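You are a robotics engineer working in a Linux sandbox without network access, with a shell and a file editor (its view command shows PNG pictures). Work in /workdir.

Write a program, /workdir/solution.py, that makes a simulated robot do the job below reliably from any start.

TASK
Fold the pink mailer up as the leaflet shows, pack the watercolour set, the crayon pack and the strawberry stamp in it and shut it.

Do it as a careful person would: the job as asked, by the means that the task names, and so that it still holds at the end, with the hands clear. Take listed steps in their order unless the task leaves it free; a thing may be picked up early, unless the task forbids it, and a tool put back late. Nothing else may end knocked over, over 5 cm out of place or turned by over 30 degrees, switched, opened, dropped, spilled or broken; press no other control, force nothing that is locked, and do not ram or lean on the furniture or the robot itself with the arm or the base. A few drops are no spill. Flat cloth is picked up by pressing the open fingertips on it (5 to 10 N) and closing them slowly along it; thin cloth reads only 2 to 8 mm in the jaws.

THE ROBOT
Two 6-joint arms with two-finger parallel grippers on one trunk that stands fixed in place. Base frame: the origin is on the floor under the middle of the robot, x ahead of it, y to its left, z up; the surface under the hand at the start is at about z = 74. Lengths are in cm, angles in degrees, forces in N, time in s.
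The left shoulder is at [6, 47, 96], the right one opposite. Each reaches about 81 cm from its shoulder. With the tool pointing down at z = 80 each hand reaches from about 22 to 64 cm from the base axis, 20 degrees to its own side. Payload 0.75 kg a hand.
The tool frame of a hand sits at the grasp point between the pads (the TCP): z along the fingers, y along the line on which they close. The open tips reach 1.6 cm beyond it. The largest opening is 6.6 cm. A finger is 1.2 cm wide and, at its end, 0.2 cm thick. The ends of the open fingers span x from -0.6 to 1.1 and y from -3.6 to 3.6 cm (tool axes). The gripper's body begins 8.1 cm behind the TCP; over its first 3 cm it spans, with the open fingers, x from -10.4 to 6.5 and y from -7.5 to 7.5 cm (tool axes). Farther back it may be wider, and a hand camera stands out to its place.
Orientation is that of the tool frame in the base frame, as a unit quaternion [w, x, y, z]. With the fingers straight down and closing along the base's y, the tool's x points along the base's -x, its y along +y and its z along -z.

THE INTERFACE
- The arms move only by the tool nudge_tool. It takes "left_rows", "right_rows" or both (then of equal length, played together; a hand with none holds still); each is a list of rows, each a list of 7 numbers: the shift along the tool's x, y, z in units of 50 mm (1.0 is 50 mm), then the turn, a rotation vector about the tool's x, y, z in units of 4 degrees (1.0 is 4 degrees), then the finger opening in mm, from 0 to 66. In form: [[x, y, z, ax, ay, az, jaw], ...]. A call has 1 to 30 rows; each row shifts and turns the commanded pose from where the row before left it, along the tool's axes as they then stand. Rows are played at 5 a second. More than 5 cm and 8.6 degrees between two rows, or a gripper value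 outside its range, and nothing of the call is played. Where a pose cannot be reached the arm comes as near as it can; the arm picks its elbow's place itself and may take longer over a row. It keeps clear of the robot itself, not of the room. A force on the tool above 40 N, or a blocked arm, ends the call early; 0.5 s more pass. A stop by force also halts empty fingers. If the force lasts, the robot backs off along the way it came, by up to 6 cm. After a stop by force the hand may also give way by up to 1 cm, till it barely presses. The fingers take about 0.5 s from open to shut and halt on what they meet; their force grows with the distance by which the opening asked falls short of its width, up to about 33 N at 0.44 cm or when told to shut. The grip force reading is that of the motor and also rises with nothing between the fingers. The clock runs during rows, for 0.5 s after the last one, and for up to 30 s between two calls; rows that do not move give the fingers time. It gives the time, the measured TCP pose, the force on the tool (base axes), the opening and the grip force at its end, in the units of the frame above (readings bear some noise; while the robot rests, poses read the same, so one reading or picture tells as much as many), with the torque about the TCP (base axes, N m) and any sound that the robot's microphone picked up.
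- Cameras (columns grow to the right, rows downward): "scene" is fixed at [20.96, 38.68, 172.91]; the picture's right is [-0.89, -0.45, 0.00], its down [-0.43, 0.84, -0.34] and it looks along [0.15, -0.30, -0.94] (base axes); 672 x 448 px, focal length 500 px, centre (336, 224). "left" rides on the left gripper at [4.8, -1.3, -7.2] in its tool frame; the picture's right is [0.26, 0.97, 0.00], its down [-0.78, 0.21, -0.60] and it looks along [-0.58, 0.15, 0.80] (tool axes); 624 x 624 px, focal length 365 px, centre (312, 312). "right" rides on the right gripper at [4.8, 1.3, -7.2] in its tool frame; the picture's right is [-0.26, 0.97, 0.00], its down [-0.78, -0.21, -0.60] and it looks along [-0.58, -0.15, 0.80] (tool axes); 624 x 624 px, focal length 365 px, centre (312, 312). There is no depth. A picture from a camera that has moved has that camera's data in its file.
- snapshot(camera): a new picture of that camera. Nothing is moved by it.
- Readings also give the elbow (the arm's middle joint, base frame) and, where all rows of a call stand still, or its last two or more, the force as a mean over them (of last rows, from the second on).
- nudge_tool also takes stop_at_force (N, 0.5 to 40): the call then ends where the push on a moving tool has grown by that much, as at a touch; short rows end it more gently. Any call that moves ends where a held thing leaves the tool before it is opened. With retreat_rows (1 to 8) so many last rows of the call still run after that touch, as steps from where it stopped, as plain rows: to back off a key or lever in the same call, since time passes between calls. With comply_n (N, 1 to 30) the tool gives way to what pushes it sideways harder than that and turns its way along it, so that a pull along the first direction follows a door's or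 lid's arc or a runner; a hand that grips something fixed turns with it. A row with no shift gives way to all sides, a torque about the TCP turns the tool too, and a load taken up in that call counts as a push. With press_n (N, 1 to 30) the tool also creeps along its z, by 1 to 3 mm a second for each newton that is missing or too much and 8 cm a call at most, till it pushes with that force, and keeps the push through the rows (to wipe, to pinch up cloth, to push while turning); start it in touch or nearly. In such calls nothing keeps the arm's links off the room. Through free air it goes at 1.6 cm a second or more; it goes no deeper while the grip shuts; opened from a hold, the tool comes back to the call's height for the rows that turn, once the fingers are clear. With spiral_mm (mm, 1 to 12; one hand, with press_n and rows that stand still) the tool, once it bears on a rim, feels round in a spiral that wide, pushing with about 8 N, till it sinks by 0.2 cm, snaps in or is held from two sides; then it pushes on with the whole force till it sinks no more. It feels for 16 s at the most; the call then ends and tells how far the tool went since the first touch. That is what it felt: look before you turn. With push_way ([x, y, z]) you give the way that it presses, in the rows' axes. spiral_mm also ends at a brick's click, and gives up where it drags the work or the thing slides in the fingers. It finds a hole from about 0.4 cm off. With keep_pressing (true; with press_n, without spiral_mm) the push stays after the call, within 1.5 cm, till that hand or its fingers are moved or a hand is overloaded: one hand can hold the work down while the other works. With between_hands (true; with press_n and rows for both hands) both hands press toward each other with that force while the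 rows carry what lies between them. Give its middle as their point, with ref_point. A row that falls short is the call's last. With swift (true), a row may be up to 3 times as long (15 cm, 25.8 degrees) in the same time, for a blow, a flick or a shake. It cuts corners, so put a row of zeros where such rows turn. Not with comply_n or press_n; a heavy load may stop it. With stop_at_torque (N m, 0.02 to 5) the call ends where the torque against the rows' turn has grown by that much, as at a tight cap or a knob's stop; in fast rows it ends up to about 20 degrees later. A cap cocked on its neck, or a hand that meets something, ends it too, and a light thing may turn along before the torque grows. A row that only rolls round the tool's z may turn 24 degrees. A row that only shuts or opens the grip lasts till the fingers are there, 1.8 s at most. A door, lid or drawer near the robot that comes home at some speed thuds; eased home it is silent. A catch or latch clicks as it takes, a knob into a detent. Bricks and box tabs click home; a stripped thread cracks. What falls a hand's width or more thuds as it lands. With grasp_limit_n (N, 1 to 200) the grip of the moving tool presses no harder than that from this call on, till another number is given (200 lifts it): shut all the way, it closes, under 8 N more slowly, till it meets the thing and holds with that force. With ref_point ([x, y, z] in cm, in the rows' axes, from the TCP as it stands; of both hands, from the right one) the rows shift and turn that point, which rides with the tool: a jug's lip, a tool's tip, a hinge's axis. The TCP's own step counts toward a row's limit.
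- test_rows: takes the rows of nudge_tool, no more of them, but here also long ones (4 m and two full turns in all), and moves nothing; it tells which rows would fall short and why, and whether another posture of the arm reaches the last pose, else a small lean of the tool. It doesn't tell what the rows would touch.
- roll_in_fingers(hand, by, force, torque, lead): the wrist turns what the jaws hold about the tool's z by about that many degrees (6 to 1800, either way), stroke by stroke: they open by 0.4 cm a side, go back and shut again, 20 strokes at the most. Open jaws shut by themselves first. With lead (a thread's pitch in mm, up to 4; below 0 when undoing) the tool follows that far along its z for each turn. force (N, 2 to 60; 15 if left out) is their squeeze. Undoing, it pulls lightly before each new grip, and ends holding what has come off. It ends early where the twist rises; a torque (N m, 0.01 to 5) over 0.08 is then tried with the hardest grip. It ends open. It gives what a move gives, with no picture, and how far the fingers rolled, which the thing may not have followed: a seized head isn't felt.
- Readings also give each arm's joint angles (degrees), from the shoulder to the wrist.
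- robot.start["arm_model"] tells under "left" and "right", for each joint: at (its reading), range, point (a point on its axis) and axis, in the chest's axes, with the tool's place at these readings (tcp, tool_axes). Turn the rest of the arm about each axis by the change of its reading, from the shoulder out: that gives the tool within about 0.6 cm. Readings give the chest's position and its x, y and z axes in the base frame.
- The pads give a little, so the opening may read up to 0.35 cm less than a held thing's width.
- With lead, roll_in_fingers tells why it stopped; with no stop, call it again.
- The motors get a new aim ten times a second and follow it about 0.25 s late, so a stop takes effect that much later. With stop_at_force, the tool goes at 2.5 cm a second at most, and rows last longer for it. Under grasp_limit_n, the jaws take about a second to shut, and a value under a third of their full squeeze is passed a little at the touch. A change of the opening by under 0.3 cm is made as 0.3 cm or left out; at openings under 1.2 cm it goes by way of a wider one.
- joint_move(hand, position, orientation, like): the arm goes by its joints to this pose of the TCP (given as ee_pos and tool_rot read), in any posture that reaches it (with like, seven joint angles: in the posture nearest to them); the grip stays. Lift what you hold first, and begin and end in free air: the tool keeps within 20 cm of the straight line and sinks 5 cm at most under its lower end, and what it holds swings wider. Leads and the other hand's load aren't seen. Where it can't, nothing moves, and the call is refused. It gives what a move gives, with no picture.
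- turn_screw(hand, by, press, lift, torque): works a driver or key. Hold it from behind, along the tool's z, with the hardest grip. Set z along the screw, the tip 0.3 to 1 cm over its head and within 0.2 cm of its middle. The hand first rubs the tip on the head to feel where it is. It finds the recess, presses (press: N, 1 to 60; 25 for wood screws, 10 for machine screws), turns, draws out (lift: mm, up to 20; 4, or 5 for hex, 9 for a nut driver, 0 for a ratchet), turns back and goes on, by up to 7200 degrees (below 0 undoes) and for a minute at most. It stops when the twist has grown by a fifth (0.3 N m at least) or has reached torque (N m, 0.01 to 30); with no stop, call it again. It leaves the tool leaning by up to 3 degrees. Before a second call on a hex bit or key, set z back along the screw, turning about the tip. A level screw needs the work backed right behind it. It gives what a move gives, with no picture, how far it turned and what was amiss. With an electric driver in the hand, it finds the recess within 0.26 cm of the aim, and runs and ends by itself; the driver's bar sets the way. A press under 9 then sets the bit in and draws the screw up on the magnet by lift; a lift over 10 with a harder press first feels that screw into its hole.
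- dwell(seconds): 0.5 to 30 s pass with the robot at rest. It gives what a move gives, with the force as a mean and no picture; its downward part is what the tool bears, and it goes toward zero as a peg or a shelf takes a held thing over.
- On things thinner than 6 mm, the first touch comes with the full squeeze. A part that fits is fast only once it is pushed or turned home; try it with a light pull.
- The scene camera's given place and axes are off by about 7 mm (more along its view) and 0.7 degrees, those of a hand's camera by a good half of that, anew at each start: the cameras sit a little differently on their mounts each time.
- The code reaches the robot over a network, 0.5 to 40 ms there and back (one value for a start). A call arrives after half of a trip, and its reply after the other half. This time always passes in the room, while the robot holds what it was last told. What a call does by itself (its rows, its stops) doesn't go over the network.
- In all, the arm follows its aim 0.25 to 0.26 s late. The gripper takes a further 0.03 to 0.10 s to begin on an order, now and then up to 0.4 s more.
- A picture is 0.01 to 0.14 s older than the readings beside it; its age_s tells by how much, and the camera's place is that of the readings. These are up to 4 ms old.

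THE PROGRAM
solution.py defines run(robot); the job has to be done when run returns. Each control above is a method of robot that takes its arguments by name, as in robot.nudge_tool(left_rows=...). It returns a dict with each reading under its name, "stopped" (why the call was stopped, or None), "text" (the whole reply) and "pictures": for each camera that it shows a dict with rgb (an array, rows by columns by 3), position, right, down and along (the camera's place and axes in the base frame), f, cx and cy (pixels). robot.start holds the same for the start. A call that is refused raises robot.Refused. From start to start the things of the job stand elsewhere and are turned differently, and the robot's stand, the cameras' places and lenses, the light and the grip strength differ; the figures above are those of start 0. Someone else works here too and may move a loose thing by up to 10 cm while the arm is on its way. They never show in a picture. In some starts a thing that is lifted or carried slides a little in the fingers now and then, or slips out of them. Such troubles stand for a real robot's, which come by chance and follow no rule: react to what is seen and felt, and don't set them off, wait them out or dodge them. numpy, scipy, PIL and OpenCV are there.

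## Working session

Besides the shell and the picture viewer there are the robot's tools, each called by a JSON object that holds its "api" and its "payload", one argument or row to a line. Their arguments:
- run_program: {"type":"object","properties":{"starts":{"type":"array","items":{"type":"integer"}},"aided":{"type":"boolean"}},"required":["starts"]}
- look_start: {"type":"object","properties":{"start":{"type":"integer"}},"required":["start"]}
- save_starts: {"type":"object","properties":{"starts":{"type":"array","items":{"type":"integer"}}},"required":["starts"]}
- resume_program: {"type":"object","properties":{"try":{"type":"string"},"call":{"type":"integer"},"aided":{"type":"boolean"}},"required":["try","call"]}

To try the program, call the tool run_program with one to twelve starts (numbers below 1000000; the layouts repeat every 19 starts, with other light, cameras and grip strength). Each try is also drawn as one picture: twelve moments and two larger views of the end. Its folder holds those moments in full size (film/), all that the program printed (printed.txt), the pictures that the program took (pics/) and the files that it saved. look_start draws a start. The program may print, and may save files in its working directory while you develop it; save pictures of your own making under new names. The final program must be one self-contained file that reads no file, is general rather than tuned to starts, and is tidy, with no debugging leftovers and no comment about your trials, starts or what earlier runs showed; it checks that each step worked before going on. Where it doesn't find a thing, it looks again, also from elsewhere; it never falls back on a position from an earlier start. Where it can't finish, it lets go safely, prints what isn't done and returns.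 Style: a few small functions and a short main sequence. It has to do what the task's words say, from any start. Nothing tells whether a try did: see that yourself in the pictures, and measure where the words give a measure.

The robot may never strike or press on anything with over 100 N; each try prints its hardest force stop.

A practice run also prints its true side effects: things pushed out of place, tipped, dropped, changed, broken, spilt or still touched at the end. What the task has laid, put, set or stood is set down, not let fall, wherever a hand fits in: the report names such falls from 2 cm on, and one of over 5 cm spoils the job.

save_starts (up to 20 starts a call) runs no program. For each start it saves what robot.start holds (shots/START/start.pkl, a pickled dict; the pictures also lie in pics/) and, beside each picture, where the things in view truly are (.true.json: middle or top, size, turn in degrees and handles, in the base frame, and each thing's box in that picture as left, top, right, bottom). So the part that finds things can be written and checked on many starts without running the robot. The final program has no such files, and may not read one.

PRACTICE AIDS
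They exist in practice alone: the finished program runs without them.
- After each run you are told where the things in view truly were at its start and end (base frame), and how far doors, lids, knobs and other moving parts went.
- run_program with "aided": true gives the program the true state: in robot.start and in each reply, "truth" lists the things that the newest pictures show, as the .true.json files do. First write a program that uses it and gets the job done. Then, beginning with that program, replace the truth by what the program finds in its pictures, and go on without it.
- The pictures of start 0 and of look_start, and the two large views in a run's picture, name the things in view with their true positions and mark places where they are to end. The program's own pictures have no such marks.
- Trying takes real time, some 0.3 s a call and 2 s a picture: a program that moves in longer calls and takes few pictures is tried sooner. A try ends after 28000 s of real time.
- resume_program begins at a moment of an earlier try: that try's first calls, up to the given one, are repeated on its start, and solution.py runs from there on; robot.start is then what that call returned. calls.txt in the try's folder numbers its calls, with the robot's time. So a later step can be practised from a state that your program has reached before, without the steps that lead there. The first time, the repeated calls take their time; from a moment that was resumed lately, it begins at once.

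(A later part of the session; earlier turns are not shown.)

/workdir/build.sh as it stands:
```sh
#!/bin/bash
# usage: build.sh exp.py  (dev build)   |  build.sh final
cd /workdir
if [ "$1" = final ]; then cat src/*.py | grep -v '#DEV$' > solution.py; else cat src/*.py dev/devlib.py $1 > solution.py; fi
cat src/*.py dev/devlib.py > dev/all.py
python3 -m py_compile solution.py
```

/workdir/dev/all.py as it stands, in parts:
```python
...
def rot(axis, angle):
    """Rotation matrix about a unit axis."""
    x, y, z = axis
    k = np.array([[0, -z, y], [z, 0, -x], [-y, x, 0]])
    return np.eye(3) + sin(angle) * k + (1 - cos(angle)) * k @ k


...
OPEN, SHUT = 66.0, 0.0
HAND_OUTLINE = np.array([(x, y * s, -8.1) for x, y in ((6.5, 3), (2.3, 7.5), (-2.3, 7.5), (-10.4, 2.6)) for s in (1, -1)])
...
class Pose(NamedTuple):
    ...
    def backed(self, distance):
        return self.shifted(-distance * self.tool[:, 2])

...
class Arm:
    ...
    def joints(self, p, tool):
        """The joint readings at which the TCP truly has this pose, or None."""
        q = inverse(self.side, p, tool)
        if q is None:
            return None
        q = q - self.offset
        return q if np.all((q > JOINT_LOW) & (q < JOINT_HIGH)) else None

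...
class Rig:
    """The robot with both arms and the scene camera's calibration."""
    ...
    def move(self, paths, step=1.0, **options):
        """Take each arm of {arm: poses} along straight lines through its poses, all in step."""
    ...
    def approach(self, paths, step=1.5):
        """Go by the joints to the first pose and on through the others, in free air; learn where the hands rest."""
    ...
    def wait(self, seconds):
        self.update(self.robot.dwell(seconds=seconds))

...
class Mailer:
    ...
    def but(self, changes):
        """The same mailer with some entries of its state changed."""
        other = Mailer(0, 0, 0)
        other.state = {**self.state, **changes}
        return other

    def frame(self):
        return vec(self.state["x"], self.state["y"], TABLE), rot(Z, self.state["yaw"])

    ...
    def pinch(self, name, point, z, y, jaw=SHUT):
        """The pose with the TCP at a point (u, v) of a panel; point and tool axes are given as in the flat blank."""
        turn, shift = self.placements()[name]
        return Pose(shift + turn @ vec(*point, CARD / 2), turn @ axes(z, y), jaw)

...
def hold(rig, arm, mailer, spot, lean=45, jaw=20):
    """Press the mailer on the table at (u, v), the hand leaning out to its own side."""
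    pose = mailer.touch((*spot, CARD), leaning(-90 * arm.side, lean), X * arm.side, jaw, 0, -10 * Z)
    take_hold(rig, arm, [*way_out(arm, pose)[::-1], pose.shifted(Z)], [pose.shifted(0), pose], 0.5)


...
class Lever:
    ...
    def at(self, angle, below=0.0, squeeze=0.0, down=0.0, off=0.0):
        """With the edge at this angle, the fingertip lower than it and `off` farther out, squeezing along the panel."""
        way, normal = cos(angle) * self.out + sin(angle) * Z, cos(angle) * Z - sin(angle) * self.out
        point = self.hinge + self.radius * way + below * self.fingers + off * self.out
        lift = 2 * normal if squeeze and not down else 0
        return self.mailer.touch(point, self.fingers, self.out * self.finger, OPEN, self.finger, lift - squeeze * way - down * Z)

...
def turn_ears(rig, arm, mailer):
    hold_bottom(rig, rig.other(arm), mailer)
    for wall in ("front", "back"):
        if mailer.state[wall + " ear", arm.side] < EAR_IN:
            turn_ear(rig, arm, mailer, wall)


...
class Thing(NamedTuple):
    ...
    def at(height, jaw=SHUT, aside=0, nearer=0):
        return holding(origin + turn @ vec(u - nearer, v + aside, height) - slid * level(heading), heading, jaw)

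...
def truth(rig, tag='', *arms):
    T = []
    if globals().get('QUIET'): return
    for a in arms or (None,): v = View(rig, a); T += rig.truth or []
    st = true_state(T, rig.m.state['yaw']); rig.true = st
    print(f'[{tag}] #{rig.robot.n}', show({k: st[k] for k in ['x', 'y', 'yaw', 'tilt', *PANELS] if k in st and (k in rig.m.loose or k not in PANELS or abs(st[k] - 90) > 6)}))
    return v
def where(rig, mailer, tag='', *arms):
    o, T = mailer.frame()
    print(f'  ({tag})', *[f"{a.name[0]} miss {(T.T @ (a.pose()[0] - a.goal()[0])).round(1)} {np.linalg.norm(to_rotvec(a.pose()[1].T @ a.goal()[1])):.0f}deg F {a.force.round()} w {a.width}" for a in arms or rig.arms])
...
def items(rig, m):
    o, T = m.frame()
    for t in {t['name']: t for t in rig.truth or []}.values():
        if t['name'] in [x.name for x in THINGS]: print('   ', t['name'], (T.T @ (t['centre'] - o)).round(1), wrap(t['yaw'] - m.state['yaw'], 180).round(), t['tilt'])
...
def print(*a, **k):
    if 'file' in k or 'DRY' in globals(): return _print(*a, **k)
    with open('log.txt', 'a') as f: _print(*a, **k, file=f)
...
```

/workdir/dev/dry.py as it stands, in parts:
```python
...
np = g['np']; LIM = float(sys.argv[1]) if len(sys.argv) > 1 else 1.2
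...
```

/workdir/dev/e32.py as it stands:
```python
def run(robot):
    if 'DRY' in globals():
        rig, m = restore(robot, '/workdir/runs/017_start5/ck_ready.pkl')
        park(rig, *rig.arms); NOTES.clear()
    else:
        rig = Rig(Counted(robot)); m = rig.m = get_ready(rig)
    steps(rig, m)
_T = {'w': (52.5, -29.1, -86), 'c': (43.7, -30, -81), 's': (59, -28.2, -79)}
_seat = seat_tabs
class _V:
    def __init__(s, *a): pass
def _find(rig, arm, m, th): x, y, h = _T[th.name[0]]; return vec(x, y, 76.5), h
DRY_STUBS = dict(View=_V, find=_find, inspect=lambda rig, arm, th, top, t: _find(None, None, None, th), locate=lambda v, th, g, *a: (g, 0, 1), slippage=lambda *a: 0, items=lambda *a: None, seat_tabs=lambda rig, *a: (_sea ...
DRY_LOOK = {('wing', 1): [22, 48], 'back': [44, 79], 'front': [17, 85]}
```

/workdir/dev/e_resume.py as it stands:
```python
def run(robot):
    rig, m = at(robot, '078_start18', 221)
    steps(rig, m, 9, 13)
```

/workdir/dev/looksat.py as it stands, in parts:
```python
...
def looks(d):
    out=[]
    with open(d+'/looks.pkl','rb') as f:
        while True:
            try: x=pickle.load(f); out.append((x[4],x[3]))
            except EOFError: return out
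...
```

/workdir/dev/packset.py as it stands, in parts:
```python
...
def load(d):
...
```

```bash
cd /workdir && cat > dev/wallhist.py <<'EOF'
import sys, pickle, glob
sys.path.insert(0, '/workdir/dev')
from all import *
import builtins
for d in sorted(glob.glob(f'/workdir/runs/{sys.argv[1]}_start*')):
    out = []
    with open(d + '/looks.pkl', 'rb') as f:
        while True:
            try: views, prior, creases, st, n = pickle.load(f)
            except EOFError: break
            if prior['front'] > 50 and prior[('tabs', -1)] == 0: out.append(f"#{n}:{st.get('front', -1):.0f}/{st.get('back', -1):.0f}")
    builtins.print(d[-7:], *out[:9])
EOF
python3 dev/wallhist.py 093
```

```text
start38 #152:89/41 #171:89/79 #190:78/70 #209:74/70 #219:74/70 #233:74/70 #245:74/70 #254:74/70
start39 #132:89/44 #151:89/79 #170:78/69 #189:75/70 #199:75/70 #211:75/70 #220:75/70
start42 #134:89/43 #153:89/79 #172:79/69 #191:76/70 #201:76/70 #213:76/70 #222:76/70
start43 #136:89/44 #155:89/78 #174:78/68 #193:74/69 #203:74/68 #215:74/68 #224:74/68 #263:91/84
start44 #136:88/40 #155:88/78 #174:77/69 #193:74/69 #203:74/69 #215:74/69 #224:74/69
start46 #134:88/41 #153:88/78 #172:77/69 #191:75/71 #201:75/70 #213:75/70 #222:75/70
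start49 #125:89/42 #144:89/78 #163:78/70 #182:74/70 #192:74/70 #204:74/70 #213:74/70
start50 #134:89/42 #153:89/78 #172:78/68 #191:74/69 #201:74/69 #213:74/69 #222:74/69
start52 #127:87/39 #146:87/78 #165:74/70 #184:75/70 #194:75/70 #208:75/70 #220:75/70 #229:75/70 #271:77/73
start53 #125:89/40 #144:89/77 #163:78/69 #182:73/70 #192:73/69 #204:73/69 #213:73/69 #255:92/81 #299:92/81
start54 #152:88/43 #171:88/79 #190:76/70 #209:75/71 #219:75/70 #231:75/70 #240:75/70 #279:92/82 #317:92/82
start55 #125:87/43 #144:87/79 #163:74/69 #182:74/70 #192:74/70 #204:74/70 #213:75/70
```

```bash
cd /workdir && cat > dev/e45.py <<'EOF'
_move = Rig.move
def _move2(self, paths, step=1.0, **o):
    n = len(next(iter(paths.values())))
    for i in range(0, n, 2):
        _move(self, {a: p[i:i + 2] for a, p in paths.items()}, step, **o)
        truth(self, f'{[a.name for a in paths]} {i + 2}/{n}')
def run(robot):
    rig, m = at(robot, '093_start55', 144)
    Rig.move = _move2
    truth(rig, 'start')
    turn_ears(rig, rig.left, m)
EOF
./build.sh dev/e45.py
```

```text
(no output)
```

{"api": "resume_program", "payload": {
  "try": "093_start55",
  "call": 144,
  "aided": true
}}

```text
start 55: the program ran to its end; ended at 461 s after 65 calls; force stops 0; side effects: prize is still touched; picture: runs/096_start55/film.png
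truly, at the start (base frame, cm): pink mailer middle [32.9, 12.6, 74.1], turned -81.0 degrees; watercolour set middle [39.8, -30.0, 75.7], turned 59.0 degrees; pink mailer inside top [33.3, 12.7, 74.3], turned -81.0 degrees; crayon pack middle [47.5, -34.3, 75.7], turned 64.0 degrees; strawberry stamp middle [32.2, -25.7, 75.8], turned 66.0 degrees; prize board middle [39.8, -30.0, 74.4], turned 61.0 degrees; pink mailer front wall middle [23.0, 11.0, 74.1], turned to 0.0 degrees (shut 90.0, open 0.0); pink mailer right front ear middle [25.3, -2.3, 74.1], turned to -0.0 degrees (shut 90.0, open 0.0); pink mailer right outer wall middle [35.2, -1.4, 74.1], turned to 0.0 degrees (shut 90.0, open 0.0); pink mailer right inner wall middle [36.4, -8.8, 74.1], turned to 0.0 degrees (shut 90.0, open 0.0); pink mailer right wall top middle [35.8, -5.1, 74.1], turned to 0.0 degrees (shut 90.0, open 0.0); pink mailer back wall middle [42.9, 14.2, 74.1], turned to -0.0 degrees (shut 90.0, open 0.0); pink mailer right back ear middle [44.9, 0.9, 74.1], turned to 0.0 degrees (shut 90.0, open 0.0); pink mailer left front ear middle [21.0, 24.4, 74.1], turned to -0.0 degrees (shut 90.0, open 0.0); pink mailer left outer wall middle [30.7, 26.7, 74.1], turned to 0.0 degrees (shut 90.0, open 0.0); pink mailer left wall top middle [30.1, 30.4, 74.1], turned to 0.0 degrees (shut 90.0, open 0.0)
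truly, at the end (base frame, cm): pink mailer middle [40.6, 12.2, 74.1], turned -94.0 degrees; watercolour set middle [39.8, -30.0, 75.7], turned 59.0 degrees; pink mailer inside top [41.0, 12.2, 74.3], turned -94.0 degrees; crayon pack middle [47.5, -34.3, 75.7], turned 64.0 degrees; strawberry stamp middle [32.2, -25.7, 75.8], turned 66.0 degrees; pink mailer right outer wall middle [39.7, -2.0, 74.2], turned to 0.1 degrees (shut 90.0, open 0.0); pink mailer right front ear middle [31.4, -0.5, 77.1], turned to -16.5 degrees (shut 90.0, open 0.0); pink mailer front wall middle [33.1, 12.7, 77.4], turned to 74.5 degrees (shut 90.0, open 0.0); pink mailer right back ear middle [47.6, -1.8, 77.2], turned to -1.1 degrees (shut 90.0, open 0.0); pink mailer right wall top middle [39.4, -5.7, 74.2], turned to -0.9 degrees (shut 90.0, open 0.0); pink mailer left inner wall middle [42.1, 33.8, 74.3], turned to 0.0 degrees (shut 90.0, open 0.0); pink mailer left wall top middle [41.9, 30.2, 74.2], turned to 0.6 degrees (shut 90.0, open 0.0); pink mailer back wall middle [48.5, 11.7, 77.3], turned to 68.7 degrees (shut 90.0, open 0.0); pink mailer left front ear middle [36.7, 23.3, 78.1], turned to 84.6 degrees (shut 90.0, open 0.0); pink mailer left outer wall middle [41.6, 26.5, 74.2], turned to 0.4 degrees (shut 90.0, open 0.0); pink mailer left back ear middle [46.4, 22.8, 78.3], turned to 82.2 degrees (shut 90.0, open 0.0)
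truly, parts that move: pink mailer front wall turns from 90 (shut) to 0 (open) degrees: 0 at the start, 0 to 149 on the way, 74.5 at the end; pink mailer right front ear turns from 90 (shut) to 0 (open) degrees: -0 at the start, -35.9 to 0.6 on the way, -16.5 at the end; pink mailer right outer wall turns from 90 (shut) to 0 (open) degrees: 0 at the start, -1.8 to 0.4 on the way, 0.1 at the end; pink mailer right inner wall turns from 90 (shut) to 0 (open) degrees: 0 at the start, 0 to 1.4 on the way, 0.9 at the end; pink mailer right wall top turns from 90 (shut) to 0 (open) degrees: 0 at the start, -1 to 0.5 on the way, -0.9 at the end; pink mailer back wall turns from 90 (shut) to 0 (open) degrees: -0 at the start, -0.1 to 87.5 on the way, 68.7 at the end; pink mailer right back ear turns from 90 (shut) to 0 (open) degrees: 0 at the start, -5.2 to 0.1 on the way, -1.1 at the end; pink mailer left front ear turns from 90 (shut) to 0 (open) degrees: -0 at the start, -35.9 to 146.5 on the way, 84.6 at the end
```

```bash
cd /workdir; cat runs/096_start55/log.txt | cut -c1-150
```

```text
resumed from state 144 at call 144
[start] #145 x=40.8 y=12.4 yaw=-4 front=87 back=79 lid=4 Lw=-3 Rfe=-17
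[['right'] 2/5] #147 x=40.8 y=12.4 yaw=-4 front=87 back=79 lid=4 Lw=-3 Rfe=-17
[['right'] 4/5] #149 x=40.8 y=12.4 yaw=-4 front=87 back=78 lid=4 Lfe=-17 Lw=-3 Rfe=-17
[['right'] 6/5] #151 x=40.8 y=12.4 yaw=-4 front=87 back=78 lid=5 Lfe=-17 Lw=-3 Rfe=-17
[['right'] 2/2] #154 x=40.8 y=12.4 yaw=-4 front=87 back=79 lid=4 Lfe=-17 Rfe=-17
[['right'] 2/2] #156 x=40.8 y=12.4 yaw=-4 front=87 back=79 lid=4 Lfe=-17 Rfe=-17
[['left'] 2/1] #160 x=40.7 y=12.3 yaw=-4 front=87 back=79 Lfe=-17 Rfe=-17
[['left'] 2/13] #162 x=40.7 y=12.3 yaw=-4 front=87 back=79 Lfe=-10 Rfe=-17
[['left'] 4/13] #164 x=40.7 y=12.3 yaw=-4 front=88 back=79 Lfe=18 Rfe=-16
[['left'] 6/13] #166 x=40.7 y=12.3 yaw=-4 front=91 back=79 Lfe=46 Rfe=-16
[['left'] 8/13] #168 x=40.7 y=12.3 yaw=-4 front=91 back=79 Lfe=75 Rfe=-16
[['left'] 10/13] #170 x=40.7 y=12.3 yaw=-4 front=85 back=79 Lfe=104 Rfe=-16
[['left'] 12/13] #172 x=40.7 y=12.3 yaw=-4 front=82 back=79 Lfe=133 Rfe=-16
[['left'] 14/13] #174 x=40.7 y=12.3 yaw=-4 front=82 back=79 Lfe=146 Rfe=-16
[['left'] 2/7] #177 x=40.7 y=12.3 yaw=-4 front=80 back=79 Lfe=130 Rfe=-16
[['left'] 4/7] #179 x=40.7 y=12.3 yaw=-4 front=80 back=79 Lfe=101 Rfe=-16
[['left'] 6/7] #181 x=40.7 y=12.3 yaw=-4 front=80 back=79 Lfe=85 Rfe=-16
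[['left'] 8/7] #183 x=40.7 y=12.3 yaw=-4 front=80 back=79 lid=4 Lw=-3 Rfe=-16
[['left'] 2/1] #186 x=40.7 y=12.3 yaw=-4 front=80 back=79 lid=4 Lw=-3 Rfe=-16
[['left'] 2/13] #188 x=40.7 y=12.3 yaw=-4 front=80 back=79 Lfe=85 Lbe=11 Rfe=-16
[['left'] 4/13] #190 x=40.7 y=12.3 yaw=-4 front=80 back=86 Lfe=85 Lbe=33 Rfe=-16
[['left'] 6/13] #192 x=40.7 y=12.3 yaw=-4 front=80 back=88 Lfe=85 Lbe=59 Rfe=-16
[['left'] 8/13] #194 x=40.7 y=12.3 yaw=-4 front=80 back=80 Lfe=97 Lbe=87 Rfe=-16
[['left'] 10/13] #196 x=40.7 y=12.3 yaw=-4 front=80 back=76 Lfe=134 Lbe=109 Rfe=-16
[['left'] 12/13] #198 x=40.7 y=12.3 yaw=-4 front=78 back=71 Lfe=140 Lbe=131 Rfe=-16
[['left'] 14/13] #200 x=40.7 y=12.3 yaw=-4 front=78 back=69 lid=4 Lfe=140 Lbe=142 Lw=-3 Rfe=-16
[['left'] 2/7] #203 x=40.7 y=12.2 yaw=-4 front=76 back=69 Lfe=142 Lbe=128 Rfe=-16
[['left'] 4/7] #205 x=40.7 y=12.2 yaw=-4 front=75 back=69 Lfe=123 Lbe=101 Rfe=-16
[['left'] 6/7] #207 x=40.6 y=12.2 yaw=-4 front=74 back=69 Lfe=85 Lbe=82 Rfe=-16
[['left'] 8/7] #209 x=40.6 y=12.2 yaw=-4 front=74 back=69 Lfe=85 Lbe=82 Rfe=-16
```

```bash
cd /workdir && for d in runs/093_start* runs/090_start*; do echo -n "${d#runs/}: "; awk '/^== 9/{p=1} /^== 10/{p=0} p&&/^\[(low|squeezed|seated)\]/{s=""; for(i=1;i<=NF;i++) if($i~/^(front|back|Rt|Ri)=/){split($i,a,"="); s=s" "substr(a[1],1,1)substr(a[1],2,1)a[2]}; if(n++<5)printf "%s%s |", substr($1,2,2), s} p&&/SOUND/{printf " CLICK"}' $d/log.txt | cut -c1-190; echo; done
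```

```text
093_start38: lo fr88 ba88 Rt98 Ri54 |sq fr88 ba88 Rt71 Ri109 | CLICKse fr88 ba88 Rt82 Ri98 |

093_start39: lo fr87 ba89 Rt99 Ri54 |sq fr86 ba89 Rt74 Ri106 | CLICKse fr87 ba89 Rt84 Ri96 |

093_start42: lo fr88 ba88 Rt100 Ri53 |sq fr87 ba88 Rt71 Ri109 | CLICKse fr88 ba88 Rt82 Ri99 |

093_start43: lo fr85 ba84 Rt70 Ri83 |sq fr85 ba84 Rt68 Ri112 |se fr85 ba84 Rt69 Ri111 |sq fr91 ba84 Rt75 Ri106 |se fr91 ba84 Rt75 Ri106 | CLICK

093_start44: lo fr91 ba84 Rt89 Ri64 |sq fr91 ba84 Rt70 Ri110 | CLICKse fr91 ba85 Rt82 Ri99 |

093_start46: lo fr86 ba89 Rt99 Ri53 |sq fr86 ba89 Rt70 Ri110 | CLICKse fr87 ba90 Rt83 Ri97 |

093_start49: lo fr86 ba86 Rt98 Ri54 |sq fr86 ba85 Rt71 Ri109 | CLICKse fr87 ba87 Rt82 Ri98 |

093_start50: lo fr85 ba88 Rt91 Ri63 |sq fr85 ba88 Rt70 Ri110 | CLICKse fr85 ba89 Rt82 Ri98 |

093_start52: lo fr77 ba74 Rt11 Ri68 |sq fr77 ba74 Ri34 |se fr77 ba74 Rt5 Ri49 |sq fr77 ba73 Ri32 |se fr77 ba73 Ri37 |

093_start53: lo fr91 ba84 Rt65 Ri88 |sq fr91 ba84 Rt64 Ri116 |se fr91 ba84 Rt64 Ri116 |sq fr91 ba83 Rt59 Ri120 |se fr91 ba83 Rt61 Ri119 |

093_start54: lo fr91 ba80 Rt47 Ri104 |sq fr91 ba82 Rt56 Ri123 |se fr91 ba82 Rt59 Ri120 |sq fr91 ba83 Rt58 Ri122 |se fr91 ba83 Rt60 Ri120 |

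093_start55: lo fr88 ba89 Rt98 Ri54 |sq fr88 ba89 Rt70 Ri110 | CLICKse fr88 ba89 Rt83 Ri98 |

090_start19: lo fr90 ba89 Rt98 Ri56 |sq fr90 ba88 Rt74 Ri106 | CLICKse fr90 ba89 Rt83 Ri97 |

090_start21: lo fr90 ba87 Rt98 Ri53 |sq fr89 ba87 Rt70 Ri110 | CLICKse fr90 ba87 Rt81 Ri100 |

090_start22: lo fr86 ba87 Rt98 Ri53 |sq fr86 ba87 Rt71 Ri109 | CLICKse fr87 ba88 Rt82 Ri98 |

090_start23: lo fr85 ba89 Rt92 Ri61 |sq fr85 ba89 Rt70 Ri110 | CLICKse fr86 ba90 Rt82 Ri98 |

090_start24: lo fr87 ba87 Rt99 Ri53 |sq fr87 ba87 Rt71 Ri109 | CLICKse fr88 ba87 Rt84 Ri97 |

090_start26: lo fr84 ba85 Rt88 Ri64 |sq fr84 ba85 Rt70 Ri110 |se fr85 ba85 Rt78 Ri102 |sq fr86 ba86 Rt78 Ri102 | CLICKse fr86 ba86 Rt80 Ri100 |

090_start27: lo fr91 ba88 Rt65 Ri88 |sq fr91 ba88 Rt64 Ri116 |se fr91 ba88 Rt65 Ri115 |sq fr91 ba88 Rt61 Ri119 |se fr91 ba88 Rt61 Ri118 |

090_start28: lo fr88 ba87 Rt99 Ri53 |sq fr88 ba88 Rt70 Ri110 | CLICKse fr89 ba89 Rt83 Ri97 |

090_start29: lo fr86 ba87 Rt97 Ri54 |sq fr86 ba87 Rt71 Ri109 | CLICKse fr87 ba88 Rt84 Ri96 |

090_start32: lo fr91 ba89 Rt98 Ri54 |sq fr91 ba89 Rt71 Ri109 | CLICKse fr91 ba89 Rt83 Ri98 |

090_start33: lo fr85 ba87 Rt95 Ri58 |sq fr85 ba87 Rt70 Ri110 | CLICKse fr86 ba88 Rt83 Ri97 |

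090_start35: lo fr90 ba88 Rt99 Ri52 |sq fr90 ba88 Rt71 Ri109 | CLICKse fr90 ba88 Rt83 Ri97 |
```

```bash
cd /workdir && cat > dev/e46.py <<'EOF'
PLAN = dict(spot=(22, 14), marks=[(148, -8), (148, 0), (150, 4), (153, 6)])
def run(robot):
    rig, mailer = at(robot, '093_start55', 125)
    arm = rig.left
    truth(rig, 'start')
    start, wing, lid = mailer.state["back"], max(mailer.state["wing", 1], 14), mailer.state["lid"]
    def grip(back, jaw=SHUT, lead=0, bend=0):
        left = np.interp(back, (start, start + 55), (1, 0))
        swung = mailer.but({"back": back, "lid": lid * left, ("wing", 1): wing * left + bend})
        pose = swung.pinch(("wing", 1), PLAN['spot'], -Y, Z, jaw)
        return pose._replace(tool=rot(mailer.frame()[1][:, 1], lead) @ pose.tool)
    hold(rig, rig.right, mailer, (4.5, -19))
    rig.approach({arm: [grip(start, 40).backed(10), grip(start, 40).backed(4)]})
    rig.move({arm: [grip(start, 40), *[grip(start)] * 3]})
    rig.move({arm: [grip(back, SHUT, -8) for back in np.linspace(start, 140, 20)[1:]]}, 0.8)
    for angle, lead in PLAN['marks']:
        rig.move({arm: [grip(angle, SHUT, lead)]}, 0.5)
        truth(rig, f'{angle} {lead}', None, rig.right); where(rig, mailer, '', arm)
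    rig.wait(6)
    truth(rig, 'waited', None, rig.right)
    rest = 0.55 * angle + 5
    rig.move({arm: [grip(back) for back in np.linspace(angle, rest + 20, 6)]})
    rig.move({arm: [grip(rest + 20, bend=bend) for bend in (-14, -28)]})
    rig.wait(2)
    rig.move({arm: [grip(rest), grip(rest, 45), grip(rest, 45).backed(8)]})
    truth(rig, 'rest'); rig.wait(20); truth(rig, 'rest')
EOF
./build.sh dev/e46.py
```

```text
(no output)
```

{"api": "resume_program", "payload": {
  "try": "093_start55",
  "call": 125,
  "aided": true
}}

```text
start 55: the program ran to its end; ended at 411 s after 33 calls; force stops 0; side effects: prize right inner is still touched; picture: runs/097_start55/film.png
truly, at the start (base frame, cm): pink mailer middle [32.9, 12.6, 74.1], turned -81.0 degrees; watercolour set middle [39.8, -30.0, 75.7], turned 59.0 degrees; pink mailer inside top [33.3, 12.7, 74.3], turned -81.0 degrees; crayon pack middle [47.5, -34.3, 75.7], turned 64.0 degrees; strawberry stamp middle [32.2, -25.7, 75.8], turned 66.0 degrees; prize board middle [39.8, -30.0, 74.4], turned 61.0 degrees; pink mailer front wall middle [23.0, 11.0, 74.1], turned to 0.0 degrees (shut 90.0, open 0.0); pink mailer right front ear middle [25.3, -2.3, 74.1], turned to -0.0 degrees (shut 90.0, open 0.0); pink mailer right outer wall middle [35.2, -1.4, 74.1], turned to 0.0 degrees (shut 90.0, open 0.0); pink mailer right inner wall middle [36.4, -8.8, 74.1], turned to 0.0 degrees (shut 90.0, open 0.0); pink mailer right wall top middle [35.8, -5.1, 74.1], turned to 0.0 degrees (shut 90.0, open 0.0); pink mailer back wall middle [42.9, 14.2, 74.1], turned to -0.0 degrees (shut 90.0, open 0.0); pink mailer right back ear middle [44.9, 0.9, 74.1], turned to 0.0 degrees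 (shut 90.0, open 0.0); pink mailer left front ear middle [21.0, 24.4, 74.1], turned to -0.0 degrees (shut 90.0, open 0.0); pink mailer left outer wall middle [30.7, 26.7, 74.1], turned to 0.0 degrees (shut 90.0, open 0.0); pink mailer left wall top middle [30.1, 30.4, 74.1], turned to 0.0 degrees (shut 90.0, open 0.0)
truly, at the end (base frame, cm): pink mailer middle [40.8, 12.4, 74.2], turned -94.0 degrees; watercolour set middle [39.8, -30.0, 75.7], turned 59.0 degrees; pink mailer inside top [41.2, 12.4, 74.3], turned -94.0 degrees; crayon pack middle [47.5, -34.3, 75.7], turned 64.0 degrees; strawberry stamp middle [32.2, -25.7, 75.8], turned 66.0 degrees; pink mailer right inner wall middle [39.3, -9.2, 74.1], turned to 1.2 degrees (shut 90.0, open 0.0); pink mailer right wall top middle [39.6, -5.5, 74.1], turned to -0.4 degrees (shut 90.0, open 0.0); pink mailer right back ear middle [47.0, -1.5, 77.5], turned to -2.5 degrees (shut 90.0, open 0.0); pink mailer right outer wall middle [39.8, -1.8, 74.2], turned to -0.9 degrees (shut 90.0, open 0.0); pink mailer left lid wing middle [49.5, 24.1, 87.5], turned to 0.8 degrees (shut 90.0, open 0.0); pink mailer right front ear middle [32.2, -0.4, 77.5], turned to -16.5 degrees (shut 90.0, open 0.0); pink mailer right lid wing middle [47.8, -0.3, 87.6], turned to 0.3 degrees (shut 90.0, open 0.0); pink mailer left back ear middle [48.9, 25.4, 77.4], turned to -2.5 degrees (shut 90.0, open 0.0); pink mailer left inner wall middle [42.3, 34.0, 74.2], turned to -0.0 degrees (shut 90.0, open 0.0); pink mailer left wall top middle [42.0, 30.3, 74.2], turned to -0.0 degrees (shut 90.0, open 0.0); pink mailer left outer wall middle [41.8, 26.6, 74.2], turned to 0.5 degrees (shut 90.0, open 0.0)
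truly, parts that move: pink mailer front wall turns from 90 (shut) to 0 (open) degrees: 0 at the start, 0 to 149 on the way, 87.3 at the end; pink mailer right front ear turns from 90 (shut) to 0 (open) degrees: -0 at the start, -35.9 to 0.6 on the way, -16.5 at the end; pink mailer right outer wall turns from 90 (shut) to 0 (open) degrees: 0 at the start, -1.8 to 0.4 on the way, -0.9 at the end; pink mailer right inner wall turns from 90 (shut) to 0 (open) degrees: 0 at the start, 0 to 1.4 on the way, 1.2 at the end; pink mailer right wall top turns from 90 (shut) to 0 (open) degrees: 0 at the start, -1 to 0.6 on the way, -0.4 at the end; pink mailer back wall turns from 90 (shut) to 0 (open) degrees: -0 at the start, -0.1 to 48.8 on the way, 43.5 at the end; pink mailer right back ear turns from 90 (shut) to 0 (open) degrees: 0 at the start, -15.1 to 0.1 on the way, -2.5 at the end; pink mailer left front ear turns from 90 (shut) to 0 (open) degrees: -0 at the start, -35.9 to -0 on the way, -16.6 at the end
```

```bash
cd /workdir; cat runs/097_start55/log.txt | cut -c1-150
```

```text
resumed from state 125 at call 125
[start] #126 x=41.0 y=12.4 yaw=-4 front=87 back=43 Rfe=-17
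[148 -8] #139 x=40.9 y=12.4 yaw=-4 front=87 back=138 lid=17 Lfe=-17 Lbe=-4 Rbe=-4
  () l miss [ 0.2 -0.1 -0.1] 0deg F [ 7. -2.  3.] w 0.22
[148 0] #142 x=40.9 y=12.4 yaw=-4 front=87 back=140 lid=13 Lfe=-17 Lbe=-7 Rbe=-7
  () l miss [ 0.1 -0.1 -0. ] 1deg F [ 7. -3.  2.] w 0.26
[150 4] #145 x=40.9 y=12.4 yaw=-4 front=87 back=141 lid=12 Lfe=-17 Lbe=-9 Rbe=-9
  () l miss [ 0.3 -0.1  0.3] 2deg F [ 8. -2.  6.] w 0.26
[153 6] #148 x=40.9 y=12.4 yaw=-4 front=87 back=142 lid=14 Lfe=-17 Lbe=-12 Lw=3 Rbe=-12
  () l miss [ 0.3 -0.1  0.3] 2deg F [ 8. -2.  8.] w 0.33
[waited] #151 x=40.9 y=12.4 yaw=-4 front=87 back=143 lid=13 Lfe=-17 Lbe=-15 Lw=3 Rbe=-15
[rest] #156 x=40.8 y=12.4 yaw=-4 front=87 back=83 lid=3 Lbe=-3 Rfe=-17 Rbe=-3
[rest] #158 x=40.8 y=12.4 yaw=-4 front=87 back=83 lid=3 Rfe=-16
```

```bash
cd /workdir && cat > dev/e46.py <<'EOF'
PLAN = dict(spot=(18.3, 13.2), marks=[(146, 0), (150, 0), (153, 0)], bend=-24)
def run(robot):
    rig, mailer = at(robot, '093_start55', 125)
    arm = rig.left
    truth(rig, 'start')
    start, wing, lid = mailer.state["back"], max(mailer.state["wing", 1], 14), mailer.state["lid"]
    def grip(back, jaw=SHUT, lead=0, bend=None):
        swung = mailer.but({"back": back, "lid": np.interp(back, (start, start + 55), (lid, 0)), ("wing", 1): np.interp(back, (start, 100, 135), (wing, 0, PLAN['bend'])) if bend is None else bend})
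        pose = swung.pinch(("wing", 1), PLAN['spot'], -Y, Z, jaw)
        pose = pose._replace(tool=rot(mailer.frame()[1][:, 1], lead) @ pose.tool)
        if back > 130: print(round(back), 'lowest', (pose.p + HAND_OUTLINE @ pose.tool.T)[:, 2].min().round(1), arm.joints(pose.p, pose.tool))
        return pose
    hold(rig, rig.right, mailer, (4.5, -19))
    rig.approach({arm: [grip(start, 40).backed(10), grip(start, 40).backed(4)]})
    rig.move({arm: [grip(start, 40), *[grip(start)] * 3]})
    rig.move({arm: [grip(back, SHUT, -4) for back in np.linspace(start, 140, 20)[1:]]}, 0.8)
    for angle, lead in PLAN['marks']:
        rig.move({arm: [grip(angle, SHUT, lead)]}, 0.5)
        truth(rig, f'{angle} {lead}', None, rig.right); where(rig, mailer, '', arm)
    rig.wait(6)
    truth(rig, 'waited', None, rig.right)
    rest = 90
    rig.move({arm: [grip(back) for back in np.linspace(angle, 100, 6)]})
    rig.move({arm: [grip(rest, bend=0), grip(rest, 45, bend=0), grip(rest, 45, bend=0).backed(8)]})
    truth(rig, 'rest'); rig.wait(20); truth(rig, 'rest')
EOF
./build.sh dev/e46.py; cat dev/dryf.sh; dev/dryf.sh dev/e46.py 2>&1 | tail -30; ./build.sh dev/e46.py
```

```text
#!/bin/bash
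cd /workdir; ./build.sh $1 && python3 dev/dry.py $2 | grep -v '^drag:.*\(dummy-wing\|finger-back ear\|rail-plate 2\)'
dry ok; least margin (14, ' ', 'left', 2, array([ 3., 54., 83., 91., 75., 92.]))
  l finger-wing L 0.0; dummy-table 0.9
```

{"api": "resume_program", "payload": {
  "try": "093_start55",
  "call": 125,
  "aided": true
}}

```text
start 55: the program ran to its end; ended at 404 s after 28 calls; force stops 0; side effects: prize right inner is still touched; picture: runs/098_start55/film.png
truly, at the start (base frame, cm): pink mailer middle [32.9, 12.6, 74.1], turned -81.0 degrees; watercolour set middle [39.8, -30.0, 75.7], turned 59.0 degrees; pink mailer inside top [33.3, 12.7, 74.3], turned -81.0 degrees; crayon pack middle [47.5, -34.3, 75.7], turned 64.0 degrees; strawberry stamp middle [32.2, -25.7, 75.8], turned 66.0 degrees; prize board middle [39.8, -30.0, 74.4], turned 61.0 degrees; pink mailer front wall middle [23.0, 11.0, 74.1], turned to 0.0 degrees (shut 90.0, open 0.0); pink mailer right front ear middle [25.3, -2.3, 74.1], turned to -0.0 degrees (shut 90.0, open 0.0); pink mailer right outer wall middle [35.2, -1.4, 74.1], turned to 0.0 degrees (shut 90.0, open 0.0); pink mailer right inner wall middle [36.4, -8.8, 74.1], turned to 0.0 degrees (shut 90.0, open 0.0); pink mailer right wall top middle [35.8, -5.1, 74.1], turned to 0.0 degrees (shut 90.0, open 0.0); pink mailer back wall middle [42.9, 14.2, 74.1], turned to -0.0 degrees (shut 90.0, open 0.0); pink mailer right back ear middle [44.9, 0.9, 74.1], turned to 0.0 degrees (shut 90.0, open 0.0); pink mailer left front ear middle [21.0, 24.4, 74.1], turned to -0.0 degrees (shut 90.0, open 0.0); pink mailer left outer wall middle [30.7, 26.7, 74.1], turned to 0.0 degrees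 (shut 90.0, open 0.0); pink mailer left wall top middle [30.1, 30.4, 74.1], turned to 0.0 degrees (shut 90.0, open 0.0)
truly, at the end (base frame, cm): pink mailer middle [40.8, 12.4, 74.2], turned -94.0 degrees; watercolour set middle [39.8, -30.0, 75.7], turned 59.0 degrees; pink mailer inside top [41.2, 12.4, 74.3], turned -94.0 degrees; crayon pack middle [47.5, -34.3, 75.7], turned 64.0 degrees; strawberry stamp middle [32.2, -25.7, 75.8], turned 66.0 degrees; pink mailer right inner wall middle [39.4, -9.2, 74.1], turned to 1.1 degrees (shut 90.0, open 0.0); pink mailer right wall top middle [39.6, -5.5, 74.1], turned to -0.8 degrees (shut 90.0, open 0.0); pink mailer right back ear middle [47.1, -1.5, 77.4], turned to -1.1 degrees (shut 90.0, open 0.0); pink mailer right outer wall middle [39.9, -1.8, 74.2], turned to -0.2 degrees (shut 90.0, open 0.0); pink mailer left lid wing middle [50.0, 24.1, 87.4], turned to -0.4 degrees (shut 90.0, open 0.0); pink mailer left back ear middle [48.9, 25.4, 77.4], turned to -1.1 degrees (shut 90.0, open 0.0); pink mailer left inner wall middle [42.3, 34.0, 74.2], turned to -0.1 degrees (shut 90.0, open 0.0); pink mailer right front ear middle [32.3, -0.4, 77.4], turned to -16.6 degrees (shut 90.0, open 0.0); pink mailer left wall top middle [42.1, 30.4, 74.2], turned to 0.1 degrees (shut 90.0, open 0.0); pink mailer right lid wing middle [48.3, -0.4, 87.5], turned to 0.3 degrees (shut 90.0, open 0.0); pink mailer left outer wall middle [41.8, 26.6, 74.2], turned to 0.0 degrees (shut 90.0, open 0.0)
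truly, parts that move: pink mailer front wall turns from 90 (shut) to 0 (open) degrees: 0 at the start, 0 to 87.3 on the way, 87.3 at the end; pink mailer right front ear turns from 90 (shut) to 0 (open) degrees: -0 at the start, -16.6 to -0 on the way, -16.6 at the end; pink mailer right outer wall turns from 90 (shut) to 0 (open) degrees: 0 at the start, -1.3 to 0.1 on the way, -0.2 at the end; pink mailer right inner wall turns from 90 (shut) to 0 (open) degrees: 0 at the start, 0 to 1.2 on the way, 1.1 at the end; pink mailer right wall top turns from 90 (shut) to 0 (open) degrees: 0 at the start, -0.9 to 0.4 on the way, -0.8 at the end; pink mailer back wall turns from 90 (shut) to 0 (open) degrees: -0 at the start, -0 to 44.3 on the way, 44.3 at the end; pink mailer right back ear turns from 90 (shut) to 0 (open) degrees: 0 at the start, -14.3 to 0.1 on the way, -1.1 at the end; pink mailer left front ear turns from 90 (shut) to 0 (open) degrees: -0 at the start, -16.6 to -0 on the way, -16.6 at the end
```

```bash
cd /workdir; cat runs/098_start55/log.txt | cut -c1-150; cat dev/dry.py | head -90
```

```text
resumed from state 125 at call 125
[start] #126 x=41.0 y=12.4 yaw=-4 front=87 back=43 Rfe=-17
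135 lowest 77.3 [  4.75  43.35 100.26  68.36  85.92  -9.68]
140 lowest 77.4 [  4.8   42.21 103.7   69.11  82.98 -16.56]
146 lowest 76.8 [  4.82  42.25 106.15  69.8   81.29 -20.77]
[146 0] #139 x=41.0 y=12.4 yaw=-4 front=87 back=138 lid=9 Lfe=-17 Lbe=-4 Lw=-22 Rbe=-3
  () l miss [ 0.3 -0.2  0.5] 1deg F [14. -2. -5.] w 0.22
150 lowest 76.8 [  4.84  41.85 108.48  70.88  79.12 -26.39]
[150 0] #142 x=40.9 y=12.4 yaw=-4 front=87 back=140 lid=11 Lfe=-17 Lbe=-7 Lw=-22 Rbe=-7
  () l miss [ 0.5 -0.2  0.7] 1deg F [13.  0. -3.] w 0.22
153 lowest 76.5 [  4.86  41.67 110.12  71.84  77.56 -30.69]
[153 0] #145 x=40.9 y=12.4 yaw=-4 front=87 back=142 lid=13 Lfe=-17 Lbe=-11 Lw=-22 Rbe=-11
  () l miss [ 0.5 -0.2  0.8] 1deg F [13. -0. -2.] w 0.22
[waited] #148 x=40.9 y=12.4 yaw=-4 front=87 back=143 lid=12 Lfe=-17 Lbe=-14 Lw=-22 Rbe=-14
153 lowest 76.5 [  4.86  41.67 110.12  71.84  77.56 -30.69]
142 lowest 76.8 [  4.8   42.79 103.93  69.02  83.3  -15.82]
132 lowest 76.3 [ 4.3  45.34 98.21 69.7  89.21 -3.32]
[rest] #151 x=40.8 y=12.4 yaw=-4 front=87 back=82 Rfe=-17
[rest] #153 x=40.8 y=12.4 yaw=-4 front=87 back=82 Rfe=-17
"""kinematic dry run of solution.py: catches unreachable poses, typos and tight clearances"""
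import sys, os, io, contextlib, traceback
os.makedirs('/tmp/dry', exist_ok=True); os.chdir('/tmp/dry')
g = {'__name__': 'sol', 'DRY': True}
exec(compile(open('/workdir/solution.py').read(), 'solution.py', 'exec'), g)
exec(open('/workdir/dev/clear.py').read(), g)
np = g['np']; LIM = float(sys.argv[1]) if len(sys.argv) > 1 else 1.2
class Fake:
    start = {}; Refused = Exception
    def __getattr__(self, n): return lambda **k: {}
margins = g['MARGINS'] = []; notes = g['NOTES'] = {}
def play(self, tracks, carrying=False, **o):
    where = [f for f in traceback.extract_stack() if f.filename == 'solution.py' and f.name not in ('move', 'approach', 'park', 'run', 'steps', 'fold', 'take_hold', 'let_go', 'bring')][-2:]
    tag = g['STAGE'][0] + ' ' + '/'.join(f'{f.name}:{f.lineno}' for f in where)
    n = max(len(t) for t in tracks.values()); g['TIPS'] = traceback.extract_stack()[-2].name != 'move'; tag += ' SWEEP' * g['TIPS']
    for i in range(n):
        for arm, track in tracks.items():
            q, jaw, arm.push = track[min(i, len(track) - 1)]
            arm.aim = arm.read = q; arm.jaw = jaw; arm.width = jaw / 10 or g.get("DRY_WIDTH", 4.98)
            d = np.minimum(q - g['JOINT_LOW'], g['JOINT_HIGH'] - q); margins.append((round(d.min()), tag, arm.name, int(d.argmin()) + 1, q.round(0)))
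        if LIM > 0 and (i % 2 == 0 or i == n - 1 or g['TIPS']):
            for arm in tracks:
                other = self.left if arm is self.right else self.right
                O = np.vstack(list(g['hand_points'](other, other.aim, other.jaw).values()))
                for k, c in g['clearances'](self, self.m, arm, arm.aim, arm.jaw, O).items():
                    if c < (LIM + 1.5 if k[1] in ('plate', 'other hand') or g['TIPS'] else LIM - 0.7 if k[0] == 'finger' else LIM): d = notes.setdefault((tag, arm.name[0]), {}); d[k] = min(c, d.get(k, 9))
    self.reply = {'text': '', 'stopped': None}
    return True
g["Rig"].align = lambda s: None; g["Rig"].play = play; g['Rig'].update = lambda s, r: None
for n in ('truth', 'relook', 'checkpoint', 'where', 'look', 'check', 'report'): g[n] = lambda *a, **k: None
def look(rig, m, *creases):
    for c in creases:
        if c in LOOK: m.state[c] = LOOK[c].pop(0) if LOOK[c] else m.state[c]
LOOK = g.get('DRY_LOOK', {}); g['look'] = look
g.update(g.get('DRY_STUBS', {}))
buf = io.StringIO(); g['STAGE'] = ['']
def pr(*a, **k):
    if a and a[0] == '==': g['STAGE'][0] = str(a[1])
    print(*a, **k)
g['print'] = pr
try:
    with contextlib.redirect_stdout(buf): g['run'](Fake())
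    print('dry ok; least margin', min(margins, key=lambda x: x[0]) if margins else None)
except Exception:
    print(''.join(l for l in traceback.format_exc().splitlines(True)[-12:] if '^^' not in l and '~~' not in l))
for (tag, a), d in notes.items(): print(tag, a, '; '.join(f"{k[0]}-{k[1] if isinstance(k[1], str) else k[1][0] + ' ' + 'LR'[k[1][1] < 0]} {c:.1f}" for k, c in d.items()))
```

```bash
cd /workdir; ls; wc -l src/*.py; cat build.sh go.sh sum.sh
```

```text
__pycache__
build.sh
dev
go.sh
last.sh
pics
runs
shots
solution.py
src
start0
sum.sh
   73 src/a_head.py
  234 src/b_arm.py
  327 src/c_vision.py
  103 src/d_setup.py
  335 src/e_fold.py
  213 src/f_pack.py
   69 src/g_shut.py
   65 src/h_main.py
 1419 total
#!/bin/bash
# usage: build.sh exp.py  (dev build)   |  build.sh final
cd /workdir
if [ "$1" = final ]; then cat src/*.py | grep -v '#DEV$' > solution.py; else cat src/*.py dev/devlib.py $1 > solution.py; fi
cat src/*.py dev/devlib.py > dev/all.py
python3 -m py_compile solution.py
#!/bin/bash
# go.sh            : dev build that runs all steps from the start
# go.sh TRY CALL FIRST [LAST] : dev build that resumes
cd /workdir
if [ -z "$1" ]; then ./build.sh dev/e32.py; else
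printf "def run(robot):\n    rig, m = at(robot, '$1', $2)\n    steps(rig, m, $3, ${4:-99})\n" > dev/e_resume.py; ./build.sh dev/e_resume.py; fi
#!/bin/bash
# sum.sh TRY : one block per start with what went wrong
cd /workdir
for d in runs/$1_start*; do echo "## ${d#runs/} $(grep -c '^END' $d/log.txt) stages: $(awk '/^== /{if(n>e)printf "%s:%d ",s,n; s=$2; n=0; e=1} /^\[look\]/{n++} /\(slid\)/{n--} END{if(n>e)printf "%s:%d ",s,n}' $d/log.txt) $(grep '^\[look\]' $d/log.txt | tail -1 | cut -c8-120)"
grep -E '^(Starting|FAILED|MOVED|   at|Not done)|thud' $d/log.txt | cut -c1-170; grep -E 'Error|Traceback' $d/printed.txt; done
```

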